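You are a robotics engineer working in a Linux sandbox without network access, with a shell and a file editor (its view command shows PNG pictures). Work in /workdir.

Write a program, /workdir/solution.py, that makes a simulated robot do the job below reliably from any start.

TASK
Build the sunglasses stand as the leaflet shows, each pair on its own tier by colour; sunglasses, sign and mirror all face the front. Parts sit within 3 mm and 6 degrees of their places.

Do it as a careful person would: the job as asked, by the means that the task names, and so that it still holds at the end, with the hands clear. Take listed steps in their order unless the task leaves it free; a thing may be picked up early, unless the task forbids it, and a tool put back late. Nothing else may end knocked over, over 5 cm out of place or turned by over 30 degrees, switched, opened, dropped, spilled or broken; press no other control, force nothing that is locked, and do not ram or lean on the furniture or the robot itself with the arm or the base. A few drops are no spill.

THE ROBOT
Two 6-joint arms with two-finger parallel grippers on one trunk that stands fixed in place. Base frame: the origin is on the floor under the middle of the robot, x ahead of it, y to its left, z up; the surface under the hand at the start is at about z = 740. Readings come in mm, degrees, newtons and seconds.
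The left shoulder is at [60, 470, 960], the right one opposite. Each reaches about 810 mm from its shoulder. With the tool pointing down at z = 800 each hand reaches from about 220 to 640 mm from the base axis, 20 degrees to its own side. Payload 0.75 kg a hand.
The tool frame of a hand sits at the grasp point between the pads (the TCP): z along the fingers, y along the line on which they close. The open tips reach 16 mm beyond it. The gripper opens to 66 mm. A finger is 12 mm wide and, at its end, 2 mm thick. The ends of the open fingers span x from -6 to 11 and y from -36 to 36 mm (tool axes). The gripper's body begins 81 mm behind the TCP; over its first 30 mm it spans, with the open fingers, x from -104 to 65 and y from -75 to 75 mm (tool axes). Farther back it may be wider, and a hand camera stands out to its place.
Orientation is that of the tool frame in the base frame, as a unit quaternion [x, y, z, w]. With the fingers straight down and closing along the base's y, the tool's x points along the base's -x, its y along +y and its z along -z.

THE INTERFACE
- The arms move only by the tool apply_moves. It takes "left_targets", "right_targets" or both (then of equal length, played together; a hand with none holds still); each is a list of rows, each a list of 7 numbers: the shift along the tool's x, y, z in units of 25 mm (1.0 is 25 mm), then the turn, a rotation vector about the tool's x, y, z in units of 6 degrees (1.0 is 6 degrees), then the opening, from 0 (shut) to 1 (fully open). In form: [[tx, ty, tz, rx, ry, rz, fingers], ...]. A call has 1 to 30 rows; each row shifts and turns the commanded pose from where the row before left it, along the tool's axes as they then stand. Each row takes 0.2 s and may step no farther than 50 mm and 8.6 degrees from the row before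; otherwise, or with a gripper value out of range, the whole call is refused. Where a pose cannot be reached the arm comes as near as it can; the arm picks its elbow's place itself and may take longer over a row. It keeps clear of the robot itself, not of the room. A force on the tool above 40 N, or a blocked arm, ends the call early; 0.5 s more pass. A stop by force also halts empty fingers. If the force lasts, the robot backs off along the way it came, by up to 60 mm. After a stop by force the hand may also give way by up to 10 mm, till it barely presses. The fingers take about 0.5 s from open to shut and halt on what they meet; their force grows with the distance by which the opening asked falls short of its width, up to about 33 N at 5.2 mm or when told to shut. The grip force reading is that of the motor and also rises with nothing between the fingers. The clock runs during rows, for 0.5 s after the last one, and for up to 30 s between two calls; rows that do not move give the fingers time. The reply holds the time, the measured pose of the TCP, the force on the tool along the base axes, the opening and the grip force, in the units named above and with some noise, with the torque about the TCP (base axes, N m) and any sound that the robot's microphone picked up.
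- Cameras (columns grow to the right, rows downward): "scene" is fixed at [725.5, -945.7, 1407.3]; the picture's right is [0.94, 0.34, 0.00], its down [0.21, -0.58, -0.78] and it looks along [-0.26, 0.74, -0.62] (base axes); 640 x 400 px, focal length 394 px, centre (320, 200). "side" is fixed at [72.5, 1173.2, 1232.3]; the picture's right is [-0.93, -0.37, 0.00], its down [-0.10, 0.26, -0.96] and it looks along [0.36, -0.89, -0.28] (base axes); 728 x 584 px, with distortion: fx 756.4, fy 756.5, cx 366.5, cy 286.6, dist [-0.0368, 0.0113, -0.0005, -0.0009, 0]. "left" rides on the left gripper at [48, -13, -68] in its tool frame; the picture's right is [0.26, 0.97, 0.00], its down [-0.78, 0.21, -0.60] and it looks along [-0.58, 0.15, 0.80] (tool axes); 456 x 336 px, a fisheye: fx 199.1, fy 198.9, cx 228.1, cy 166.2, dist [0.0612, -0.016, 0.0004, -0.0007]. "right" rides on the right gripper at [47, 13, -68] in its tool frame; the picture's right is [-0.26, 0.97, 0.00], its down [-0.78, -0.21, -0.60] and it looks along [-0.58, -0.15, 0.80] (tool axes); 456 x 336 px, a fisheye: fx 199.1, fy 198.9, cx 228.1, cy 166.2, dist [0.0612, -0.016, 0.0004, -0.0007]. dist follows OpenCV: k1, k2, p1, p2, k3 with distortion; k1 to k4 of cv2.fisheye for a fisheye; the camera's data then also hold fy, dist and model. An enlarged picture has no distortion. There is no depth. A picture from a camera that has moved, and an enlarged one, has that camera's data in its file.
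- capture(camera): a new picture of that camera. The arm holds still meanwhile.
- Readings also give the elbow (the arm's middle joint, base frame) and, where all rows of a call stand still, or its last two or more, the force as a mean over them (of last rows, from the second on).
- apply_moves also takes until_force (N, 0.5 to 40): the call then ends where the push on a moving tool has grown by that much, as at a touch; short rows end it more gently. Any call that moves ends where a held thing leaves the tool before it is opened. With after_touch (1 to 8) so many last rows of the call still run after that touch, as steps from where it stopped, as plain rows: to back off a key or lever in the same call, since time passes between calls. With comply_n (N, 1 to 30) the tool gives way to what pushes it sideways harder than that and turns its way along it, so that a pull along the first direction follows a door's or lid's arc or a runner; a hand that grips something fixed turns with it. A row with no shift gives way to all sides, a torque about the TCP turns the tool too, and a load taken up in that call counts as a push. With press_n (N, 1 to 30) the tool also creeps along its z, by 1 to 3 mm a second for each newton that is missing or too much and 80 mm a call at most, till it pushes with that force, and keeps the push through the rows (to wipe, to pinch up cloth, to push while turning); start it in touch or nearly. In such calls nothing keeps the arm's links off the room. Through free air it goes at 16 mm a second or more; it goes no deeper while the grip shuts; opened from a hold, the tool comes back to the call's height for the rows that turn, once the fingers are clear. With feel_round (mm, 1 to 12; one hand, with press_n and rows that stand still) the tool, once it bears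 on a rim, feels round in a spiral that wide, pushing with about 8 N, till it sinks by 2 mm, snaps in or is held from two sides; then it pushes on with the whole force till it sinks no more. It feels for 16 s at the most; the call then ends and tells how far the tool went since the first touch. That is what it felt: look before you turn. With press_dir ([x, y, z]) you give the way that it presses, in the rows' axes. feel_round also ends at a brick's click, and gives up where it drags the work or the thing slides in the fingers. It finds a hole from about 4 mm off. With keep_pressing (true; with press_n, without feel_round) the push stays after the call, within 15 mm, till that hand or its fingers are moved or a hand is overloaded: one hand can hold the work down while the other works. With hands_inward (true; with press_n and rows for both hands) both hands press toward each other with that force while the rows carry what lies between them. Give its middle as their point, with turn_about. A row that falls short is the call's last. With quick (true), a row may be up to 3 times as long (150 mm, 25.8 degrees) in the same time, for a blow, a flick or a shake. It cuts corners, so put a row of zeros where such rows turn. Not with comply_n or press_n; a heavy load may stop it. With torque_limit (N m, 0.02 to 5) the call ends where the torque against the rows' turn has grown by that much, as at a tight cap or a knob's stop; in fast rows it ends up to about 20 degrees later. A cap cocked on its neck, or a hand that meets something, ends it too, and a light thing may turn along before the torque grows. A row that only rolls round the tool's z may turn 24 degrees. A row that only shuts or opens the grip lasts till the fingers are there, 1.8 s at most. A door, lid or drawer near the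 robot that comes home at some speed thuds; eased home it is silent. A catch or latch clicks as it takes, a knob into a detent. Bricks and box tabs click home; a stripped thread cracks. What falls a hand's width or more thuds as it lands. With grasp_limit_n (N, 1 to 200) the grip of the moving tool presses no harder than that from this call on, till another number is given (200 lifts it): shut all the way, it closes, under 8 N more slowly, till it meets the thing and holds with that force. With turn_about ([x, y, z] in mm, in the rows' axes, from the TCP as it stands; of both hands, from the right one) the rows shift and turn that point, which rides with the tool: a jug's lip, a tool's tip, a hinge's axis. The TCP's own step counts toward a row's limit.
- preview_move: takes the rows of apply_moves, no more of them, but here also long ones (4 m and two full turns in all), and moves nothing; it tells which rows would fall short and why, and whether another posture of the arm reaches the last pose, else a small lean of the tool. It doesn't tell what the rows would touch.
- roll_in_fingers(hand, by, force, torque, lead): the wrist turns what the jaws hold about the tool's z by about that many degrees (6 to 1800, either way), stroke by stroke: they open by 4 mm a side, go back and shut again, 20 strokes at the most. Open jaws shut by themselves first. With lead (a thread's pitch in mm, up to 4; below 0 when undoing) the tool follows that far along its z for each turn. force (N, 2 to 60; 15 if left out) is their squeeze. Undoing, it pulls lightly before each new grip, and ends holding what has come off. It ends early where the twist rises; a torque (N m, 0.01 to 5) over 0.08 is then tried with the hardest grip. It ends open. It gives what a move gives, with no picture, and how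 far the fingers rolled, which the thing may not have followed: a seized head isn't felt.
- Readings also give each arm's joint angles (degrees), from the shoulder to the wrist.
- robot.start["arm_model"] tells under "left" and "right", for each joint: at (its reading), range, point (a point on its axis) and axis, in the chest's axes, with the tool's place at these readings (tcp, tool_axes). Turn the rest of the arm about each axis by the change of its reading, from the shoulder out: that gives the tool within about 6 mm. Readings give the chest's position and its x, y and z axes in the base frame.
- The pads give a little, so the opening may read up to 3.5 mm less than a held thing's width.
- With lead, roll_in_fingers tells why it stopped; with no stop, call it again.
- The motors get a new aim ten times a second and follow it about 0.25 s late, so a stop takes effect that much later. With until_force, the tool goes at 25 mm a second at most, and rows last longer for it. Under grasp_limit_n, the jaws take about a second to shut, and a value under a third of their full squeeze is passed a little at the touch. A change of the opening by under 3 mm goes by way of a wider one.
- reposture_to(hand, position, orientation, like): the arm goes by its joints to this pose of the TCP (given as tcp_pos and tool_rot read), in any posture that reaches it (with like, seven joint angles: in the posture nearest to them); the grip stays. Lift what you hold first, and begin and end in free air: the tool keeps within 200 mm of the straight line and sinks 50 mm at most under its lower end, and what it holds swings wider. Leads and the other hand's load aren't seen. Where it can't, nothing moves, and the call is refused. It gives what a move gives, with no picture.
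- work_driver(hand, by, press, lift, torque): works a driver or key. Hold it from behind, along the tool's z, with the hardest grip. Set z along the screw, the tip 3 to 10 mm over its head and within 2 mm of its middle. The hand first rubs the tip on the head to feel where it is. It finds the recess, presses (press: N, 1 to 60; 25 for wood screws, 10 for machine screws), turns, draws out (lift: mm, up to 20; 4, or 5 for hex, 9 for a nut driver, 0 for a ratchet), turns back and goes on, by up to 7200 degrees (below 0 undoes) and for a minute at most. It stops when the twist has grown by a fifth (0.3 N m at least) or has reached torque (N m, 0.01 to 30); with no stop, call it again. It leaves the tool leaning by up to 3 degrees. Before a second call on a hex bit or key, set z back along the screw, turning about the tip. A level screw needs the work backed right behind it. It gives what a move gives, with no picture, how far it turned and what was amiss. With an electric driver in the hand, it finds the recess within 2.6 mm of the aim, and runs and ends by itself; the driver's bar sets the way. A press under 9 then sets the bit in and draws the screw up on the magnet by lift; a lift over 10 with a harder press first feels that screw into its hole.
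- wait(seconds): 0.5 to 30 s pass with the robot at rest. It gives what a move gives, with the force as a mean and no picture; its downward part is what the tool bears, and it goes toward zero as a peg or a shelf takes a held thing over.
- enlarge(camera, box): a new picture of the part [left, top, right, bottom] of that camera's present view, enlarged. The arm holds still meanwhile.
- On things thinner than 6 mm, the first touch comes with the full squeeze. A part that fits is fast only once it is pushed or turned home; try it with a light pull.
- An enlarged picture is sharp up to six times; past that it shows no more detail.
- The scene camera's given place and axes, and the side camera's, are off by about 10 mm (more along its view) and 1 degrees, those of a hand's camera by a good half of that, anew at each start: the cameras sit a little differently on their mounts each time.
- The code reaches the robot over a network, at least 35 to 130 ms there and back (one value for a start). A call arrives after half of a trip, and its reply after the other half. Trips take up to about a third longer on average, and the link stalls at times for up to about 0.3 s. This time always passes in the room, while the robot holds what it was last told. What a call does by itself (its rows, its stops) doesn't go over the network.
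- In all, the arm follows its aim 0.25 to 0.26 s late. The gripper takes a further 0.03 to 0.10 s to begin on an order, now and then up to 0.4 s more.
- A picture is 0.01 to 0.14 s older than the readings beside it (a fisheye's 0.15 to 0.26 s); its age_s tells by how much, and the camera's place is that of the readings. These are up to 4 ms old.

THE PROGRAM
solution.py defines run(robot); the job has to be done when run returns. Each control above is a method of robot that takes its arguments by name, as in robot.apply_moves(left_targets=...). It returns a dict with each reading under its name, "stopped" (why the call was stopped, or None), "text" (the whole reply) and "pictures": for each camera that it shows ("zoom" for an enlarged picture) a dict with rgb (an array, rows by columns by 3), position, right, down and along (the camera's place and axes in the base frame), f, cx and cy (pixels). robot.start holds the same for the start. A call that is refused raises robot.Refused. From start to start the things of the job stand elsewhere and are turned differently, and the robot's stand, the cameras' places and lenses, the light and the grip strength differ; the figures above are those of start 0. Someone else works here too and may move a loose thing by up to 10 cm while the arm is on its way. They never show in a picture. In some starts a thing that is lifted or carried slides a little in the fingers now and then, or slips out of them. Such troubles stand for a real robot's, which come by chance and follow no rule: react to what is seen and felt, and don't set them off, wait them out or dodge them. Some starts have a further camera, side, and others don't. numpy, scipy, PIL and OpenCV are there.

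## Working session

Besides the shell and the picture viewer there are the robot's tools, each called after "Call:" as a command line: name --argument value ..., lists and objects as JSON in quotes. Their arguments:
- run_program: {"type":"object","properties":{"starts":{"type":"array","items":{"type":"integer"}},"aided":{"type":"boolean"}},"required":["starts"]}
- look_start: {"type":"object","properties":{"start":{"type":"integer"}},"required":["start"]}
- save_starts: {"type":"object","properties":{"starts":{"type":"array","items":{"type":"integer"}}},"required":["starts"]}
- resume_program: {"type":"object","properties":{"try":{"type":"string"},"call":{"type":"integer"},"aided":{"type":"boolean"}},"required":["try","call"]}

Start 0 reads:
time_s: 0.0
left_tcp_pos: [351.5, -1.9, 959.0]
left_tool_rot: [0.004, 1.0, 0.008, -0.005]
left_force: [-0.7, -0.4, 0.0]
left_ft_torque: [-0.03, 0.02, -0.04]
left_grip_width: 66.1
left_grasp_force: 0.1
left_joint angles: [58.3, 47.3, 0.0, 35.3, 0.0, 98.5, 57.9]
left_elbow: [196.9, 246.1, 1117.8]
right_tcp_pos: [418.3, -422.1, 1063.2]
right_tool_rot: [-0.001, 1.0, 0.0, -0.006]
right_force: [-0.4, -0.2, -0.8]
right_ft_torque: [0.01, 0.03, -0.02]
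right_grip_width: 66.3
right_grasp_force: 0.0
right_joint angles: [7.6, 0.9, 0.0, 88.4, 0.1, 91.5, 7.4]
right_elbow: [122.5, -462.7, 1258.6]
chest position: [-0.1, 0.0, 960.0]
chest axes: [[1.0, 0.0, 0.0], [0.0, 1.0, 0.0], [0.0, 0.0, 1.0]]
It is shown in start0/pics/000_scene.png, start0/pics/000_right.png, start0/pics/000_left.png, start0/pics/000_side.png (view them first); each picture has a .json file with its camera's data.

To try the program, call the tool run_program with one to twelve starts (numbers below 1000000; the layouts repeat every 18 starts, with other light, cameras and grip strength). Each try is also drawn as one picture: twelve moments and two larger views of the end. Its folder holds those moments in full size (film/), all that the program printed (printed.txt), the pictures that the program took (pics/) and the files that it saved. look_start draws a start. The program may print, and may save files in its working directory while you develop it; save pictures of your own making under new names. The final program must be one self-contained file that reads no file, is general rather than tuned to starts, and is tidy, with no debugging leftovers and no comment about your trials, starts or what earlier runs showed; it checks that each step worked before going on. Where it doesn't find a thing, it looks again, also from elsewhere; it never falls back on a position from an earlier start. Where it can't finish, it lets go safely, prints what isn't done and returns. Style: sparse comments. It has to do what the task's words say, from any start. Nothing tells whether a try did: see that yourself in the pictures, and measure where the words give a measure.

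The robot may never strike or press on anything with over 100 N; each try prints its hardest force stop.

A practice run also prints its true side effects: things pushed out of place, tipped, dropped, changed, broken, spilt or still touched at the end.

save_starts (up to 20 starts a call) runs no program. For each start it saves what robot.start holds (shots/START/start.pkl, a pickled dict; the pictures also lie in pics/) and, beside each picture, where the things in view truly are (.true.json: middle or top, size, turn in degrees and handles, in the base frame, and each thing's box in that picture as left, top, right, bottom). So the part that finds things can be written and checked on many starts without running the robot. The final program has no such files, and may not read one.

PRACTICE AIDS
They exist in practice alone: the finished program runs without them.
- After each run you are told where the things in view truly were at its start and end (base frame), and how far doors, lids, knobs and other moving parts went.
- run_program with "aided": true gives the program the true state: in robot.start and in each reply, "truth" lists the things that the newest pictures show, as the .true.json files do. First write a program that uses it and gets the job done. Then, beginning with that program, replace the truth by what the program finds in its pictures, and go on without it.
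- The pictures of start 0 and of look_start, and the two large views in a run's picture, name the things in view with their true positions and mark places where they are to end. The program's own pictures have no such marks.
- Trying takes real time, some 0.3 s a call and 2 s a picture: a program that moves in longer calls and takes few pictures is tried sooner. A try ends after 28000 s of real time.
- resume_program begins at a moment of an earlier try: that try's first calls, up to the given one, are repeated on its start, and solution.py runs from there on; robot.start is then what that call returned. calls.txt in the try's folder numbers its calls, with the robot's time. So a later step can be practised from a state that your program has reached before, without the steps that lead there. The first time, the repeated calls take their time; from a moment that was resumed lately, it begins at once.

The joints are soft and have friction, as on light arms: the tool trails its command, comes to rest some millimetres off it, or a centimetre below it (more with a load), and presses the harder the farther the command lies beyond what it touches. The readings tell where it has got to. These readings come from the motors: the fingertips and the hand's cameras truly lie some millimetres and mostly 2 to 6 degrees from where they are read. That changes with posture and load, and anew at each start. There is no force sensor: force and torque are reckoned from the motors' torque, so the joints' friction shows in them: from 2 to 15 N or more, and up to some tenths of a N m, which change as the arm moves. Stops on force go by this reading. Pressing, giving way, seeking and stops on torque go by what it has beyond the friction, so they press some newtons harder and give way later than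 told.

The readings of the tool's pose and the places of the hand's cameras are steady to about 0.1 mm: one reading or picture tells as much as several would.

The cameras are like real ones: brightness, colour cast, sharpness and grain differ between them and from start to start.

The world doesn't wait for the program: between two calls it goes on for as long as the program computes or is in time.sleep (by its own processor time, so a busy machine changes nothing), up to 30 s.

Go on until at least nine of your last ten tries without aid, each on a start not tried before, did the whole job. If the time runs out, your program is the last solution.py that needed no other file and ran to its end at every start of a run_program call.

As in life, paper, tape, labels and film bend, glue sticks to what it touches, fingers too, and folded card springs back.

```bash
cd /workdir; ls -laR . | head -50; for f in start0/pics/*.json; do echo $f; cat $f; echo; done; nproc; free -g; python3 -c "import numpy, scipy, cv2, PIL; print(numpy.__version__, scipy.__version__, cv2.__version__, PIL.__version__)"; python3 --version
```

```text
.:
total 16
drwxr-xr-x  4 agent agent 4096 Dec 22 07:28 .
drwxr-xr-x 22 root  root  4096 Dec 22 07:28 ..
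drwxr-xr-x  2 agent agent 4096 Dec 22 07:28 pics
drwxr-xr-x  3 agent agent 4096 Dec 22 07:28 start0

./pics:
total 8
drwxr-xr-x 2 agent agent 4096 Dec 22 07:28 .
drwxr-xr-x 4 agent agent 4096 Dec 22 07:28 ..

./start0:
total 12
drwxr-xr-x 3 agent agent 4096 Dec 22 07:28 .
drwxr-xr-x 4 agent agent 4096 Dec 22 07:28 ..
drwxr-xr-x 2 agent agent 4096 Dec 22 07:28 pics

./start0/pics:
total 1316
drwxr-xr-x 2 agent agent   4096 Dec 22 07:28 .
drwxr-xr-x 3 agent agent   4096 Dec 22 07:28 ..
-rw-r--r-- 1 agent agent    269 Jan  1  1970 000_left.json
-rw-r--r-- 1 agent agent 220270 Jan  1  1970 000_left.png
-rw-r--r-- 1 agent agent    270 Jan  1  1970 000_right.json
-rw-r--r-- 1 agent agent 199517 Jan  1  1970 000_right.png
-rw-r--r-- 1 agent agent    195 Jan  1  1970 000_scene.json
-rw-r--r-- 1 agent agent 358742 Jan  1  1970 000_scene.png
-rw-r--r-- 1 agent agent    277 Jan  1  1970 000_side.json
-rw-r--r-- 1 agent agent 536850 Jan  1  1970 000_side.png
start0/pics/000_left.json
{"position": [304.3, -14.4, 1026.0], "right": [-0.25, 0.9681, 0.018], "down": [0.7826, 0.1911, 0.5924], "along": [0.5701, 0.1622, -0.8054], "f": 199.1, "cx": 228.1, "cy": 166.2, "fy": 198.9, "dist": [0.0612, -0.016, 0.0004, -0.0007], "model": "fisheye", "age_s": 0.245}
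start0/pics/000_right.json
{"position": [371.4, -410.0, 1131.3], "right": [0.2535, 0.9673, -0.003], "down": [0.784, -0.2037, 0.5864], "along": [0.5667, -0.151, -0.81], "f": 199.1, "cx": 228.1, "cy": 166.2, "fy": 198.9, "dist": [0.0612, -0.016, 0.0004, -0.0007], "model": "fisheye", "age_s": 0.159}
start0/pics/000_scene.json
{"position": [725.5, -945.7, 1407.3], "right": [0.9412, 0.3378, 0.0], "down": [0.2096, -0.584, -0.7842], "along": [-0.2649, 0.7381, -0.6205], "f": 393.5, "cx": 320.0, "cy": 200.0, "age_s": 0.048}
start0/pics/000_side.json
{"position": [72.5, 1173.2, 1232.3], "right": [-0.9284, -0.3715, 0.0], "down": [-0.1042, 0.2604, -0.9599], "along": [0.3566, -0.8912, -0.2805], "f": 756.4, "cx": 366.5, "cy": 286.6, "fy": 756.5, "dist": [-0.0368, 0.0113, -0.0005, -0.0009, 0], "model": "radial", "age_s": 0.046}
2
               total        used        free      shared  buff/cache   available
Mem:               3           0           3           0           0           3
Swap:              0           0           0
2.3.5 1.16.1 4.12.0 12.3.0
Python 3.13.15
```

View /workdir/start0/pics/000_scene.png

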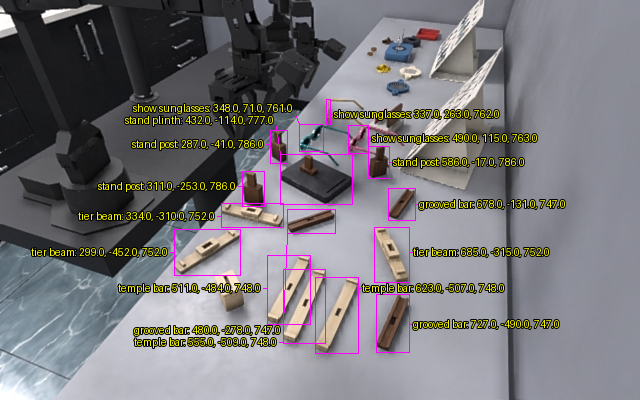

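View /workdir/start0/pics/000_side.png

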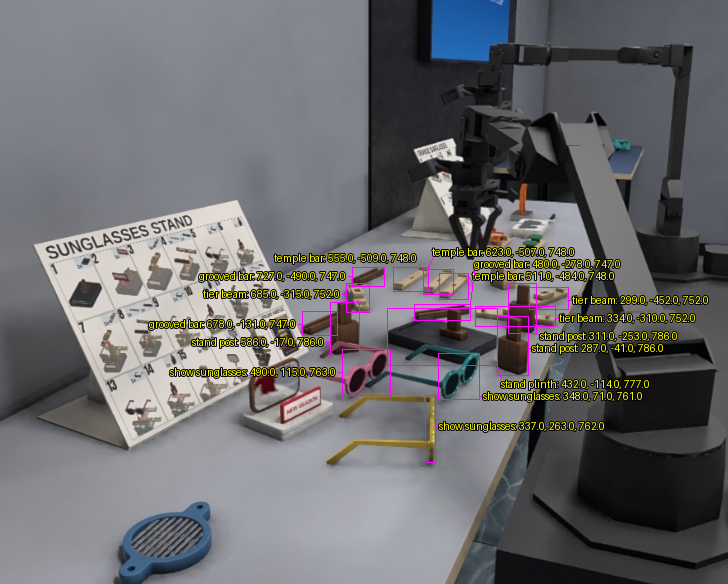

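View /workdir/start0/pics/000_left.png

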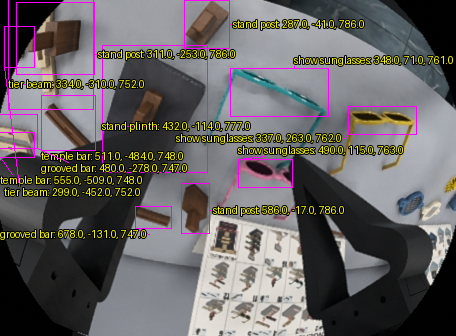

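View /workdir/start0/pics/000_right.png

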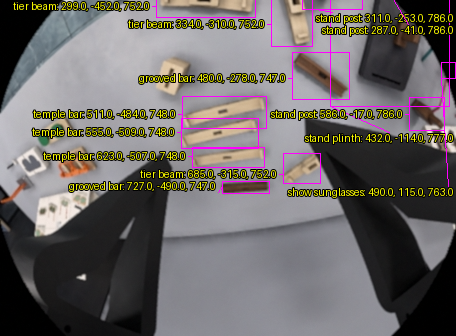

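Call:
save_starts --starts '[0,1,2,3,4,5,6,7,8,9,10,11,12,13,14,15,16,17]'

```text
shots/0: start.pkl, pics/000_scene.true.json, pics/000_right.true.json, pics/000_left.true.json, pics/000_side.true.json
shots/1: start.pkl, pics/000_scene.true.json, pics/000_right.true.json, pics/000_left.true.json, pics/000_side.true.json
shots/2: start.pkl, pics/000_scene.true.json, pics/000_right.true.json, pics/000_left.true.json, pics/000_side.true.json
shots/3: start.pkl, pics/000_scene.true.json, pics/000_right.true.json, pics/000_left.true.json, pics/000_side.true.json
shots/4: start.pkl, pics/000_scene.true.json, pics/000_right.true.json, pics/000_left.true.json, pics/000_side.true.json
shots/5: start.pkl, pics/000_scene.true.json, pics/000_right.true.json, pics/000_left.true.json, pics/000_side.true.json
shots/6: start.pkl, pics/000_scene.true.json, pics/000_right.true.json, pics/000_left.true.json, pics/000_side.true.json
shots/7: start.pkl, pics/000_scene.true.json, pics/000_right.true.json, pics/000_left.true.json, pics/000_side.true.json
shots/8: start.pkl, pics/000_scene.true.json, pics/000_right.true.json, pics/000_left.true.json, pics/000_side.true.json
shots/9: start.pkl, pics/000_scene.true.json, pics/000_right.true.json, pics/000_left.true.json, pics/000_side.true.json
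shots/10: start.pkl, pics/000_scene.true.json, pics/000_right.true.json, pics/000_left.true.json, pics/000_side.true.json
shots/11: start.pkl, pics/000_scene.true.json, pics/000_right.true.json, pics/000_left.true.json, pics/000_side.true.json
shots/12: start.pkl, pics/000_scene.true.json, pics/000_right.true.json, pics/000_left.true.json, pics/000_side.true.json
shots/13: start.pkl, pics/000_scene.true.json, pics/000_right.true.json, pics/000_left.true.json, pics/000_side.true.json
shots/14: start.pkl, pics/000_scene.true.json, pics/000_right.true.json, pics/000_left.true.json, pics/000_side.true.json
shots/15: start.pkl, pics/000_scene.true.json, pics/000_right.true.json, pics/000_left.true.json, pics/000_side.true.json
shots/16: start.pkl, pics/000_scene.true.json, pics/000_right.true.json, pics/000_left.true.json, pics/000_side.true.json
shots/17: start.pkl, pics/000_scene.true.json, pics/000_right.true.json, pics/000_left.true.json, pics/000_side.true.json
```

```bash
cd /workdir; cat > solution.py <<'E'
def run(robot):
    print(robot.start.keys())
    print(robot.start['text'])
    print(robot.start['arm_model'])
    print([m for m in dir(robot) if not m.startswith('_')])
    for cam,box in [('side',[20,190,330,460]),('side',[30,220,160,340]),('side',[130,210,280,330]),('side',[50,290,200,450]),('side',[170,280,320,410]),('side',[230,340,350,450]),('side',[330,290,540,480]),('scene',[160,180,300,320]),('scene',[260,220,420,360]),('scene',[260,90,420,220])]:
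        r=robot.enlarge(camera=cam,box=box)
        print(r['text'], r.keys(), {k:(v if k!='rgb' else v.shape) for k,v in r['pictures']['zoom'].items()})
E
```

```text
(no output)
```

Call:
run_program --starts '[0]' --aided true

```text
start 0: the program ran to its end; ended at 1 s after 10 calls; force stops 0; side effects: none; picture: runs/002_start0/film.png
truly, at the start (base frame, mm): stand plinth middle [432.0, -114.0, 777.0], turned 70.0 degrees; tier beam middle [685.0, -315.0, 752.0], turned -149.0 degrees; grooved bar middle [727.0, -490.0, 747.0], turned -98.0 degrees; temple bar middle [511.0, -484.0, 748.0], turned -90.0 degrees; show sunglasses middle [337.0, 263.0, 762.0], turned -73.0 degrees; stand post middle [311.0, -253.0, 786.0], turned 85.0 degrees; tier beam middle [334.0, -310.0, 752.0], turned -89.0 degrees; grooved bar middle [480.0, -278.0, 747.0], turned 46.0 degrees; temple bar middle [555.0, -509.0, 748.0], turned 90.0 degrees; show sunglasses middle [348.0, 71.0, 761.0], turned -99.0 degrees; stand post middle [287.0, -41.0, 786.0], turned -117.0 degrees; tier beam middle [299.0, -452.0, 752.0], turned 156.0 degrees; grooved bar middle [678.0, -131.0, 747.0], turned 77.0 degrees; temple bar middle [623.0, -507.0, 748.0], turned -94.0 degrees; show sunglasses middle [490.0, 115.0, 763.0], turned -97.0 degrees; stand post middle [586.0, -17.0, 786.0], turned 136.0 degrees
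truly, at the end (base frame, mm): stand plinth middle [432.0, -114.0, 777.0], turned 70.0 degrees; tier beam middle [685.0, -315.0, 752.0], turned -149.0 degrees; grooved bar middle [727.0, -490.0, 747.0], turned -98.0 degrees; temple bar middle [511.0, -484.0, 748.0], turned -90.0 degrees; show sunglasses middle [337.0, 263.0, 762.0], turned -73.0 degrees; stand post middle [311.0, -253.0, 786.0], turned 85.0 degrees; tier beam middle [334.0, -310.0, 752.0], turned -89.0 degrees; grooved bar middle [480.0, -278.0, 747.0], turned 46.0 degrees; temple bar middle [555.0, -509.0, 748.0], turned 90.0 degrees; show sunglasses middle [348.0, 71.0, 761.0], turned -99.0 degrees; stand post middle [287.0, -41.0, 786.0], turned -117.0 degrees; tier beam middle [299.0, -452.0, 752.0], turned 156.0 degrees; grooved bar middle [678.0, -131.0, 747.0], turned 77.0 degrees; temple bar middle [623.0, -507.0, 748.0], turned -94.0 degrees; show sunglasses middle [490.0, 115.0, 763.0], turned -97.0 degrees; stand post middle [586.0, -17.0, 786.0], turned 136.0 degrees
2805]), 'f': 2726.2, 'cx': 1238.6, 'cy': -12.4, 'age_s': 0.036, 'rgb': (581, 728, 3)}
4.46 times; it has an f, cx and cy of its own dict_keys(['stopped', 'text', '4.46 times; it has an f, cx and cy of its own', 'truth', 'pictures']) {'position': array([  72.5, 1173.2, 1232.3]), 'right': array([-0.9284, -0.3715,  0.    ]), 'down': array([-0.1042,  0.2604, -0.9599]), 'along': array([ 0.3566, -0.8912, -0.2805]), 'f': 3371.6, 'cx': 906.6, 'cy': 29.2, 'age_s': 0.049, 'rgb': (581, 728, 3)}
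5.26 times; it has an f, cx and cy of its own dict_keys(['stopped', 'text', '5.26 times; it has an f, cx and cy of its own', 'truth', 'pictures']) {'position': array([  72.5, 1173.2, 1232.3]), 'right': array([-0.9284, -0.3715,  0.    ]), 'down': array([-0.1042,  0.2604, -0.9599]), 'along': array([ 0.3566, -0.8912, -0.2805]), 'f': 3978.5, 'cx': 767.2, 'cy': -281.0, 'age_s': 0.029, 'rgb': (581, 728, 3)}
3.04 times; it has an f, cx and cy of its own dict_keys(['stopped', 'text', '3.04 times; it has an f, cx and cy of its own', 'truth', 'pictures']) {'position': array([  72.5, 1173.2, 1232.3]), 'right': array([-0.9284, -0.3715,  0.    ]), 'down': array([-0.1042,  0.2604, -0.9599]), 'along': array([ 0.3566, -0.8912, -0.2805]), 'f': 2302.1, 'cx': 154.0, 'cy': -10.5, 'age_s': 0.042, 'rgb': (581, 728, 3)}
2.86 times; it has an f, cx and cy of its own dict_keys(['stopped', 'text', '2.86 times; it has an f, cx and cy of its own', 'truth', 'pictures']) {'position': array([ 725.5, -945.7, 1407.3]), 'right': array([0.9412, 0.3378, 0.    ]), 'down': array([ 0.2096, -0.584 , -0.7842]), 'along': array([-0.2649,  0.7381, -0.6205]), 'f': 1124.2, 'cx': 577.1, 'cy': 57.1, 'age_s': 0.025, 'rgb': (400, 640, 3)}
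2.86 times; it has an f, cx and cy of its own dict_keys(['stopped', 'text', '2.86 times; it has an f, cx and cy of its own', 'truth', 'pictures']) {'position': array([ 725.5, -945.7, 1407.3]), 'right': array([0.9412, 0.3378, 0.    ]), 'down': array([ 0.2096, -0.584 , -0.7842]), 'along': array([-0.2649,  0.7381, -0.6205]), 'f': 1124.2, 'cx': 262.9, 'cy': -57.1, 'age_s': 0.028, 'rgb': (400, 640, 3)}
3.08 times; it has an f, cx and cy of its own dict_keys(['stopped', 'text', '3.08 times; it has an f, cx and cy of its own', 'truth', 'pictures']) {'position': array([ 725.5, -945.7, 1407.3]), 'right': array([0.9412, 0.3378, 0.    ]), 'down': array([ 0.2096, -0.584 , -0.7842]), 'along': array([-0.2649,  0.7381, -0.6205]), 'f': 1210.7, 'cx': 258.5, 'cy': 338.5, 'age_s': 0.031, 'rgb': (400, 640, 3)}
```

```bash
cd /workdir; ls -R runs | head -60; head -c 5000 runs/002_start0/printed.txt; echo; cat shots/0/pics/000_scene.true.json; ls shots/*/pics | head -40
```

```text
runs:
002_start0

runs/002_start0:
calls.txt
film
film.png
pics
printed.txt
solution.py

runs/002_start0/film:
00_0s.png
01_0s.png
02_0s.png
03_0s.png
04_0s.png
05_0s.png
06_1s.png
07_1s.png
08_1s.png
09_1s.png
10_1s.png
11_1s.png

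runs/002_start0/pics:
000_left.json
000_left.png
000_right.json
000_right.png
000_scene.json
000_scene.png
000_side.json
000_side.png
001_zoom.json
001_zoom.png
002_zoom.json
002_zoom.png
003_zoom.json
003_zoom.png
004_zoom.json
004_zoom.png
005_zoom.json
005_zoom.png
006_zoom.json
006_zoom.png
007_zoom.json
007_zoom.png
008_zoom.json
008_zoom.png
009_zoom.json
009_zoom.png
010_zoom.json
010_zoom.png
dict_keys(['stopped', 'text', 'time_s', 'left_tcp_pos', 'left_tool_rot', 'left_force', 'left_ft_torque', 'left_grip_width', 'left_grasp_force', 'left_joint angles', 'left_elbow', 'right_tcp_pos', 'right_tool_rot', 'right_force', 'right_ft_torque', 'right_grip_width', 'right_grasp_force', 'right_joint angles', 'right_elbow', 'chest position', 'chest axes', 'truth', 'pictures', 'arm_model'])
time_s: 0.0
left_tcp_pos: [351.5, -1.9, 959.0]
left_tool_rot: [0.004, 1.0, 0.008, -0.005]
left_force: [-0.7, -0.4, 0.0]
left_ft_torque: [-0.03, 0.02, -0.04]
left_grip_width: 66.1
left_grasp_force: 0.1
left_joint angles: [58.3, 47.3, 0.0, 35.3, 0.0, 98.5, 57.9]
left_elbow: [196.9, 246.1, 1117.8]
right_tcp_pos: [418.3, -422.1, 1063.2]
right_tool_rot: [-0.001, 1.0, 0.0, -0.006]
right_force: [-0.4, -0.2, -0.8]
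right_ft_torque: [0.01, 0.03, -0.02]
right_grip_width: 66.3
right_grasp_force: 0.0
right_joint angles: [7.6, 0.9, 0.0, 88.4, 0.1, 91.5, 7.4]
right_elbow: [122.5, -462.7, 1258.6]
chest position: [-0.1, 0.0, 960.0]
chest axes: [[1.0, 0.0, 0.0], [0.0, 1.0, 0.0], [0.0, 0.0, 1.0]]
{'left': {'at': [58.29, 47.3, 0.0, 35.25, 0.03, 98.54, 57.89], 'range': [[-175.0, 175.0], [-104.0, 70.0], [0.0, 0.0], [2.0, 178.0], [-175.0, 175.0], [-105.0, 126.0], [-175.0, 175.0]], 'point': [[60.0, 470.0, -48.0], [60.0, 470.0, 0.0], [60.0, 470.0, 0.0], [197.1, 248.1, 159.7], [301.3, 79.4, 185.6], [353.5, -5.0, 198.6], [352.4, -3.3, 93.9]], 'axis': [[0.0, 0.0, -1.0], [0.8507, 0.5256, 0.0], [0.0, 0.0, 0.0], [0.8507, 0.5256, 0.0], [-0.5212, 0.8435, -0.1297], [0.8507, 0.5256, -0.0005], [0.0104, -0.016, 0.9998]], 'slides': [False, False, False, False, False, False, False], 'tcp': [351.5, -1.8, -1.1], 'tool_axes': [[-0.9999, 0.0061, 0.0097], [0.0063, 0.9999, 0.0159], [-0.0096, 0.016, -0.9998]]}, 'right': {'at': [7.59, 0.86, 0.0, 88.41, 0.12, 91.52, 7.42], 'range': [[-175.0, 175.0], [-104.0, 70.0], [0.0, 0.0], [2.0, 178.0], [-175.0, 175.0], [-105.0, 126.0], [-175.0, 175.0]], 'point': [[60.0, -470.0, -48.0], [60.0, -470.0, 0.0], [60.0, -470.0, 0.0], [123.5, -461.5, 299.1], [321.7, -435.1, 301.6], [420.8, -421.9, 302.9], [419.4, -421.9, 198.2]], 'axis': [[0.0, 0.0, 1.0], [-0.132, 0.9912, 0.0], [0.0, 0.0, 0.0], [-0.132, 0.9912, 0.0], [0.9912, 0.132, 0.0128], [-0.132, 0.9912, 0.0022], [-0.0138, 0.0003, -0.9999]], 'slides': [False, False, False, False, False, False, False], 'tcp': [418.1, -421.9, 103.2], 'tool_axes': [[-0.9999, -0.0022, 0.013], [-0.0022, 1.0, 0.0004], [-0.013, 0.0003, -0.9999]]}}
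['Refused', 'start']
2.14 times; it has an f, cx and cy of its own dict_keys(['stopped', 'text', '2.14 times; it has an f, cx and cy of its own', 'truth', 'pictures']) {'position': array([  72.5, 1173.2, 1232.3]), 'right': array([-0.9284, -0.3715,  0.    ]), 'down': array([-0.1042,  0.2604, -0.9599]), 'along': array([ 0.3566, -0.8912, -0.2805]), 'f': 1615.2, 'cx': 775.8, 'cy': 207.4, 'age_s': 0.039, 'rgb': (581, 728, 3)}
4.81 times; it has an f, cx and cy of its own dict_keys(['stopped', 'text', '4.81 times; it has an f, cx and cy of its own', 'truth', 'pictures']) {'position': array([  72.5, 1173.2, 1232.3]), 'right': array([-0.9284, -0.3715,  0.    ]), 'down': array([-0.1042,  0.2604, -0.9599]), 'along': array([ 0.3566, -0.8912, -0.2805]), 'f': 3638.6, 'cx': 1675.8, 'cy': 322.1, 'age_s': 0.029, 'rgb': (581, 728, 3)}
4.83 times; it has an f, cx and cy of its own dict_keys(['stopped', 'text', '4.83 times; it has an f, cx and cy of its own', 'truth', 'pictures']) {'position': array([  72.5, 1173.2, 1232.3]), 'right': array([-0.9284, -0.3715,  0.    ]), 'down': array([-0.1042,  0.2604, -0.9599]), 'along': array([ 0.3566, -0.8912, -0.2805]), 'f': 3651.3, 'cx': 1145.2, 'cy': 370.6, 'age_s': 0.032, 'rgb': (581, 728, 3)}
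3.60 times; it has an f, cx and cy of its own dict_keys(['stopped', 'text', '3.60 times; it has an f, cx and cy of its own', 'truth', 'pictures']) {'position': array([  72.5, 1173.2, 1232.3]), 'right': array([-0.9284, -0.3715,  0.    ]), 'down': array([-0.1042,  0.2604, -0.9599]), 'along': array([ 0.3566, -0.8912, -0.2805]), 'f': 2726.2, 'cx': 1238.6, 'cy': -12.4, 'age_s': 0.036, 'rgb': (581, 728, 3)}
4.46 times; it has an f, cx and cy of its own dict_keys(['stopped', 'text', '4.46 times; it has an f, cx and cy of its own', 'truth', 'pictures']) {'position': array([  72.5, 1173.2, 1232.3]), 'right': array([-0.9284, -0.3715,  0.    ]), 'down': array([-0.1042,  0.2604, -0.9599]), 'along': array([ 0.3566, -0.8912, -0.2805]), 'f': 3371.6, 'cx': 906.6, 'cy': 29.2, 'age_s': 0.049, 'rgb': (581, 728, 3)}
5.26 times; it has an f, cx and cy of its own dict_keys(['stopped', 'text', '5.26 times; it has an f, cx and cy of its own', 'truth', 'pictures']) {'position': array([  72.5, 1173.2, 1232.3]), 'right': array([-0.9284, -0.3715,  0.    ]), 'down': array([-0.1042,  0.2604, -0.9599]), 'along': array([ 0.3566, -0.8912, -0.2805]), 'f': 3978.5, 'cx': 767.2, 'cy': -281.0, 'age_s': 0.029, 'rgb': (581, 728, 3)}
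3.04 times; it has an f, cx and cy of its own dict_keys(['sto
{"time_s": 0.0, "things": [{"name": "stand plinth", "centre": [432.0, -114.0, 777.0], "size": [120.0, 172.0, 74.0], "yaw": 70.0, "tilt": 0, "foot_top_z": [740.0, 814.0], "box": [280, 154, 352, 204]}, {"name": "tier beam", "centre": [685.0, -315.0, 752.0], "size": [28.0, 158.0, 24.0], "yaw": -149.0, "tilt": 0, "foot_top_z": [740.0, 764.0], "box": [374, 227, 409, 282]}, {"name": "grooved bar", "centre": [727.0, -490.0, 747.0], "size": [120.0, 24.0, 15.0], "yaw": -98.0, "tilt": 0, "foot_top_z": [740.0, 755.0], "box": [376, 294, 409, 352]}, {"name": "temple bar", "centre": [511.0, -484.0, 748.0], "size": [166.0, 24.0, 17.0], "yaw": -90.0, "tilt": 0, "foot_top_z": [740.0, 757.0], "box": [267, 255, 310, 324]}, {"name": "show sunglasses", "centre": [337.0, 263.0, 762.0], "size": [143.0, 6.0, 44.0], "yaw": -73.0, "tilt": 0, "foot_top_z": [740.0, 784.0], "box": [326, 99, 330, 124]}, {"name": "stand post", "centre": [311.0, -253.0, 786.0], "size": [24.0, 48.0, 92.0], "yaw": 85.0, "tilt": 0, "foot_top_z": [740.0, 832.0], "box": [242, 171, 264, 206]}, {"name": "tier beam", "centre": [334.0, -310.0, 752.0], "size": [28.0, 158.0, 24.0], "yaw": -89.0, "tilt": 0, "foot_top_z": [740.0, 764.0], "box": [221, 203, 283, 227]}, {"name": "grooved bar", "centre": [480.0, -278.0, 747.0], "size": [120.0, 24.0, 15.0], "yaw": 46.0, "tilt": 0, "foot_top_z": [740.0, 755.0], "box": [287, 209, 335, 233]}, {"name": "temple bar", "centre": [555.0, -509.0, 748.0], "size": [166.0, 24.0, 17.0], "yaw": 90.0, "tilt": 0, "foot_top_z": [740.0, 757.0], "box": [283, 269, 325, 343]}, {"name": "show sunglasses", "centre": [348.0, 71.0, 761.0], "size": [143.0, 6.0, 43.0], "yaw": -99.0, "tilt": 0, "foot_top_z": [740.0, 783.0], "box": [299, 124, 323, 151]},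 {"name": "stand post", "centre": [287.0, -41.0, 786.0], "size": [24.0, 48.0, 92.0], "yaw": -117.0, "tilt": 0, "foot_top_z": [740.0, 832.0], "box": [270, 130, 287, 163]}, {"name": "tier beam", "centre": [299.0, -452.0, 752.0], "size": [28.0, 158.0, 24.0], "yaw": 156.0, "tilt": 0, "foot_top_z": [740.0, 764.0], "box": [174, 229, 240, 275]}, {"name": "grooved bar", "centre": [678.0, -131.0, 747.0], "size": [120.0, 24.0, 15.0], "yaw": 77.0, "tilt": 0, "foot_top_z": [740.0, 755.0], "box": [388, 188, 415, 220]}, {"name": "temple bar", "centre": [623.0, -507.0, 748.0], "size": [166.0, 24.0, 17.0], "yaw": -94.0, "tilt": 0, "foot_top_z": [740.0, 757.0], "box": [315, 277, 358, 353]}, {"name": "show sunglasses", "centre": [490.0, 115.0, 763.0], "size": [143.0, 6.0, 47.0], "yaw": -97.0, "tilt": 0, "foot_top_z": [740.0, 787.0], "box": [348, 125, 368, 153]}, {"name": "stand post", "centre": [586.0, -17.0, 786.0], "size": [24.0, 48.0, 92.0], "yaw": 136.0, "tilt": 0, "foot_top_z": [740.0, 832.0], "box": [368, 146, 389, 178]}]}shots/0/pics:
000_left.json
000_left.png
000_left.true.json
000_right.json
000_right.png
000_right.true.json
000_scene.json
000_scene.png
000_scene.true.json
000_side.json
000_side.png
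000_side.true.json

shots/1/pics:
000_left.json
000_left.png
000_left.true.json
000_right.json
000_right.png
000_right.true.json
000_scene.json
000_scene.png
000_scene.true.json
000_side.json
000_side.png
000_side.true.json

shots/10/pics:
000_left.json
000_left.png
000_left.true.json
000_right.json
000_right.png
000_right.true.json
000_scene.json
000_scene.png
000_scene.true.json
000_side.json
000_side.png
```

View /workdir/runs/002_start0/pics/001_zoom.png

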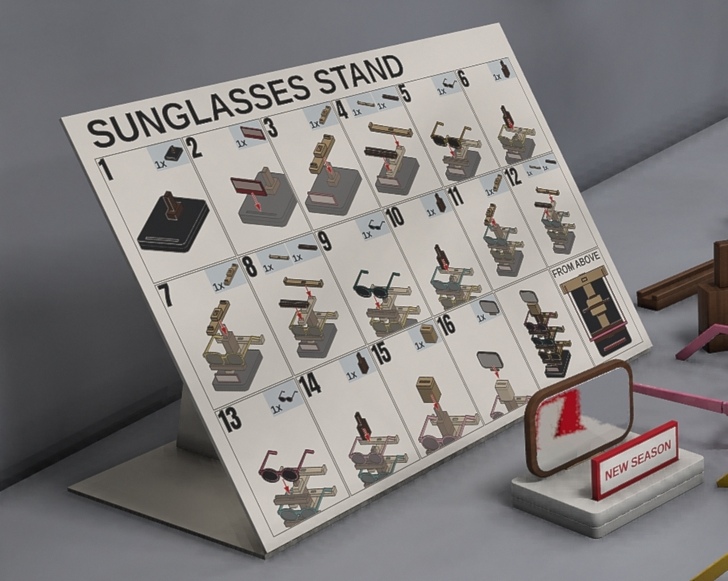

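View /workdir/runs/002_start0/pics/002_zoom.png

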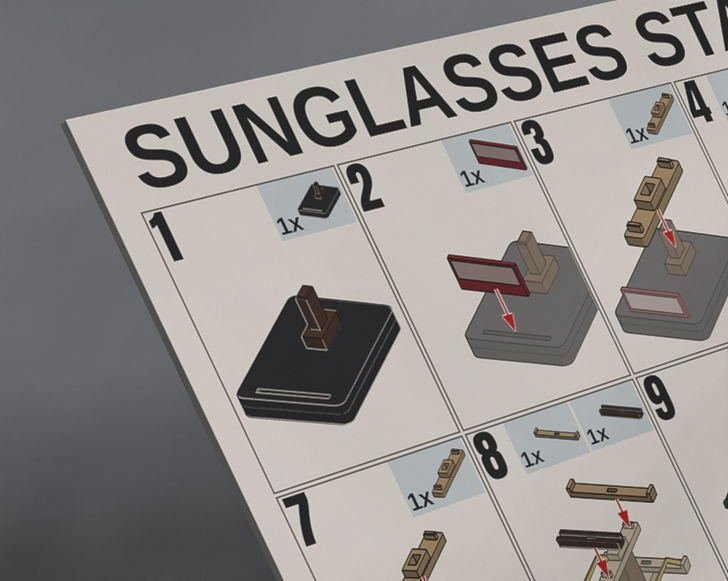

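View /workdir/runs/002_start0/pics/006_zoom.png

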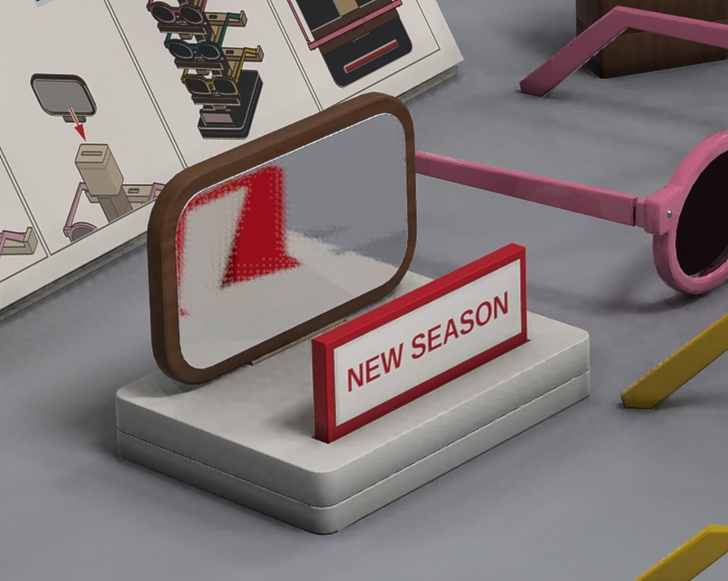

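View /workdir/runs/002_start0/pics/007_zoom.png

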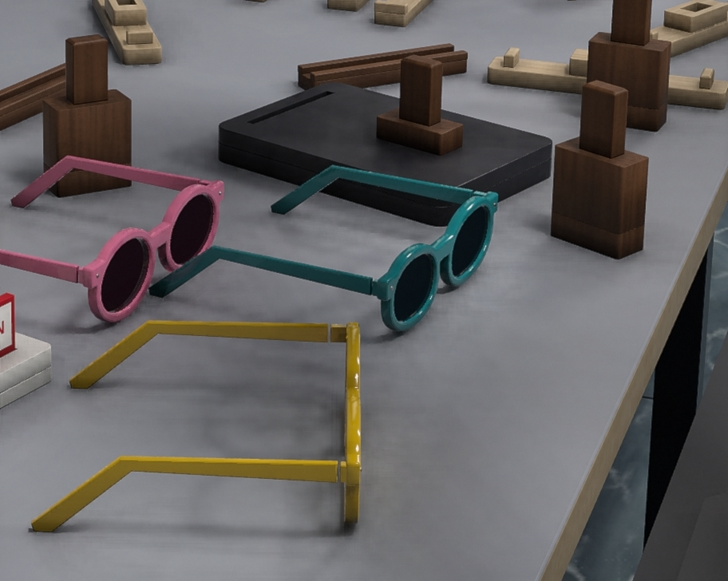

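View /workdir/runs/002_start0/pics/008_zoom.png

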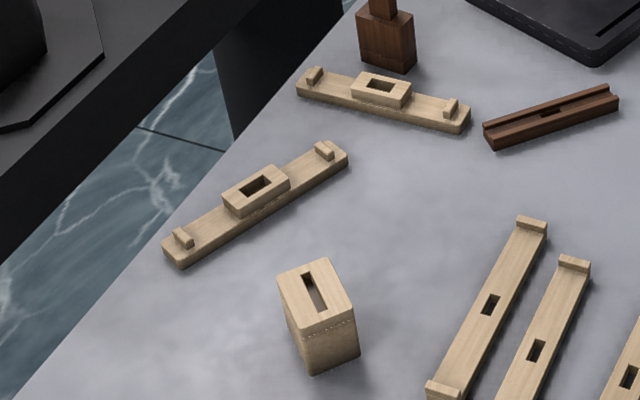

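View /workdir/runs/002_start0/pics/009_zoom.png

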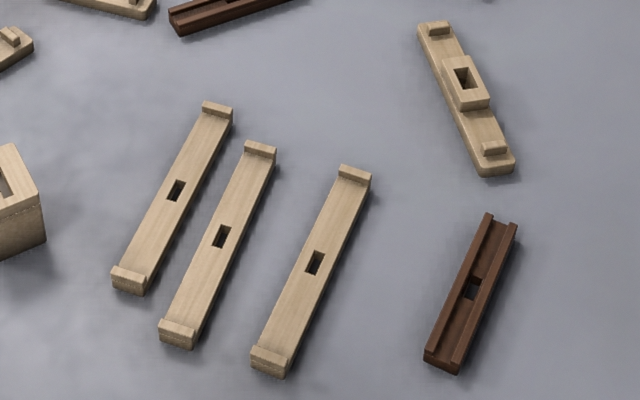

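```bash
cd /workdir; mkdir -p v; python3 -c "
import cv2,numpy as np
for k in range(3):
    ims=[cv2.imread(f'shots/{i}/pics/000_scene.png') for i in range(6*k,6*k+6)]
    print([i.shape for i in ims])
    ims=[cv2.resize(i,(640,400)) for i in ims]
    for j,i in enumerate(ims): cv2.putText(i,str(6*k+j),(10,30),0,1,(0,255,255),2)
    cv2.imwrite(f'v/sc{k}.png',np.vstack([np.hstack(ims[0:2]),np.hstack(ims[2:4]),np.hstack(ims[4:6])]))
ims=[cv2.imread(f'runs/002_start0/pics/00{i}_zoom.png') for i in (3,4,5)]
cv2.imwrite('v/z.png',np.hstack(ims))
"
python3 -c "
import pickle
for i in range(18):
    s=pickle.load(open(f'/workdir/shots/{i}/start.pkl','rb'))
    print(i,s['left_tcp_pos'],s['right_tcp_pos'],s['chest position'],[(k,v['rgb'].shape,v['position'].tolist(),round(v['f'])) for k,v in s['pictures'].items() if k in('scene','side')])
"
```

```text
[(400, 640, 3), (400, 640, 3), (400, 640, 3), (400, 640, 3), (400, 640, 3), (400, 640, 3)]
[(400, 640, 3), (400, 640, 3), (400, 640, 3), (400, 640, 3), (400, 640, 3), (400, 640, 3)]
[(400, 640, 3), (400, 640, 3), (400, 640, 3), (400, 640, 3), (400, 640, 3), (400, 640, 3)]
0 [351.5, -1.9, 959.0] [418.3, -422.1, 1063.2] [-0.1, 0.0, 960.0] [('scene', (400, 640, 3), [725.5, -945.7, 1407.3], 394), ('side', (584, 728, 3), [72.5, 1173.2, 1232.3], 756)]
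1 [276.7, 82.5, 1076.2] [437.4, -354.7, 1011.2] [0.0, 0.0, 959.9] [('scene', (400, 640, 3), [689.6, 694.2, 1581.7], 422), ('side', (584, 728, 3), [219.7, 930.6, 1102.0], 700)]
2 [338.2, 100.3, 1040.2] [425.2, -321.0, 1037.0] [-0.1, -0.0, 959.9] [('scene', (400, 640, 3), [-419.5, -1047.2, 2113.0], 550), ('side', (584, 728, 3), [207.0, 970.4, 1186.6], 742)]
3 [285.6, 40.1, 1057.4] [353.0, -223.4, 1075.2] [0.0, 0.1, 960.0] [('scene', (400, 640, 3), [-36.2, 1005.5, 1715.4], 550), ('side', (584, 728, 3), [414.5, 964.6, 1230.1], 635)]
4 [284.7, 45.9, 1053.7] [350.1, -316.3, 1036.0] [0.1, -0.0, 960.0] [('scene', (400, 640, 3), [5.1, 1043.4, 1796.9], 550), ('side', (584, 728, 3), [407.2, 981.9, 1351.9], 659)]
5 [351.2, -16.6, 953.9] [379.1, -363.7, 1078.7] [0.1, 0.0, 960.0] [('scene', (400, 640, 3), [-347.9, 776.1, 1683.4], 550), ('side', (584, 728, 3), [306.0, -1174.8, 1075.6], 615)]
6 [288.4, -11.4, 1041.2] [357.8, -378.8, 1012.3] [0.0, 0.1, 959.9] [('scene', (400, 640, 3), [-43.6, -640.7, 1663.2], 447), ('side', (584, 728, 3), [351.0, 831.4, 1334.0], 563)]
7 [288.0, 0.4, 1040.6] [354.7, -377.2, 1010.5] [0.3, -0.0, 960.0] [('scene', (400, 640, 3), [323.5, 624.6, 1542.0], 372), ('side', (584, 728, 3), [6.0, 1498.3, 1331.0], 756)]
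8 [351.3, 21.6, 1006.3] [362.7, -275.7, 1082.2] [0.0, -0.1, 960.0] [('scene', (400, 640, 3), [261.5, 742.0, 1448.1], 422), ('side', (584, 728, 3), [-23.5, -1008.7, 1071.1], 594)]
9 [272.4, 96.7, 1060.0] [320.5, -148.1, 1053.5] [0.1, -0.1, 960.0] [('scene', (400, 640, 3), [-32.9, 998.5, 2316.8], 550), ('side', (584, 728, 3), [124.9, 941.1, 1260.8], 647)]
10 [350.9, 21.3, 959.1] [431.5, -402.0, 983.2] [-0.0, 0.1, 959.9] [('scene', (400, 640, 3), [60.6, 300.2, 1708.9], 481), ('side', (584, 728, 3), [315.1, 806.1, 1245.8], 670)]
11 [283.8, 51.9, 1048.6] [364.6, -276.7, 1019.2] [0.0, -0.0, 960.1] [('scene', (400, 640, 3), [671.0, 787.6, 1470.9], 458), ('side', (584, 728, 3), [-426.5, 1312.1, 1631.4], 756)]
12 [274.7, 90.0, 1079.1] [387.0, -154.7, 961.5] [0.1, 0.1, 959.8] [('scene', (400, 640, 3), [231.2, 638.8, 1689.1], 376), ('side', (584, 728, 3), [-84.4, 1179.9, 1382.7], 756)]
13 [275.0, 89.8, 1053.5] [432.0, -280.0, 1024.0] [-0.0, 0.0, 960.1] [('scene', (400, 640, 3), [155.3, 765.0, 1467.0], 416), ('side', (584, 728, 3), [496.5, -958.8, 1108.7], 686)]
14 [351.1, 25.4, 985.5] [343.7, -237.4, 1079.7] [-0.1, -0.2, 959.9] [('scene', (400, 640, 3), [334.0, 917.7, 1431.3], 430), ('side', (584, 728, 3), [-292.5, 1520.4, 1585.7], 756)]
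15 [282.4, 59.5, 1045.1] [418.6, -320.7, 1051.5] [0.0, -0.2, 960.0] [('scene', (400, 640, 3), [248.4, 768.3, 1443.0], 460), ('side', (584, 728, 3), [217.3, -1050.5, 1199.9], 620)]
16 [349.4, 43.9, 959.5] [369.4, -258.2, 1071.3] [-0.1, 0.2, 959.9] [('scene', (400, 640, 3), [833.5, 608.2, 1598.6], 423), ('side', (584, 728, 3), [177.9, -1026.7, 1232.5], 584)]
17 [287.6, 15.5, 1036.6] [348.8, -361.7, 1067.8] [0.0, -0.1, 959.9] [('scene', (400, 640, 3), [164.9, 661.6, 1479.5], 430), ('side', (584, 728, 3), [41.5, -1058.5, 1112.0], 705)]
```

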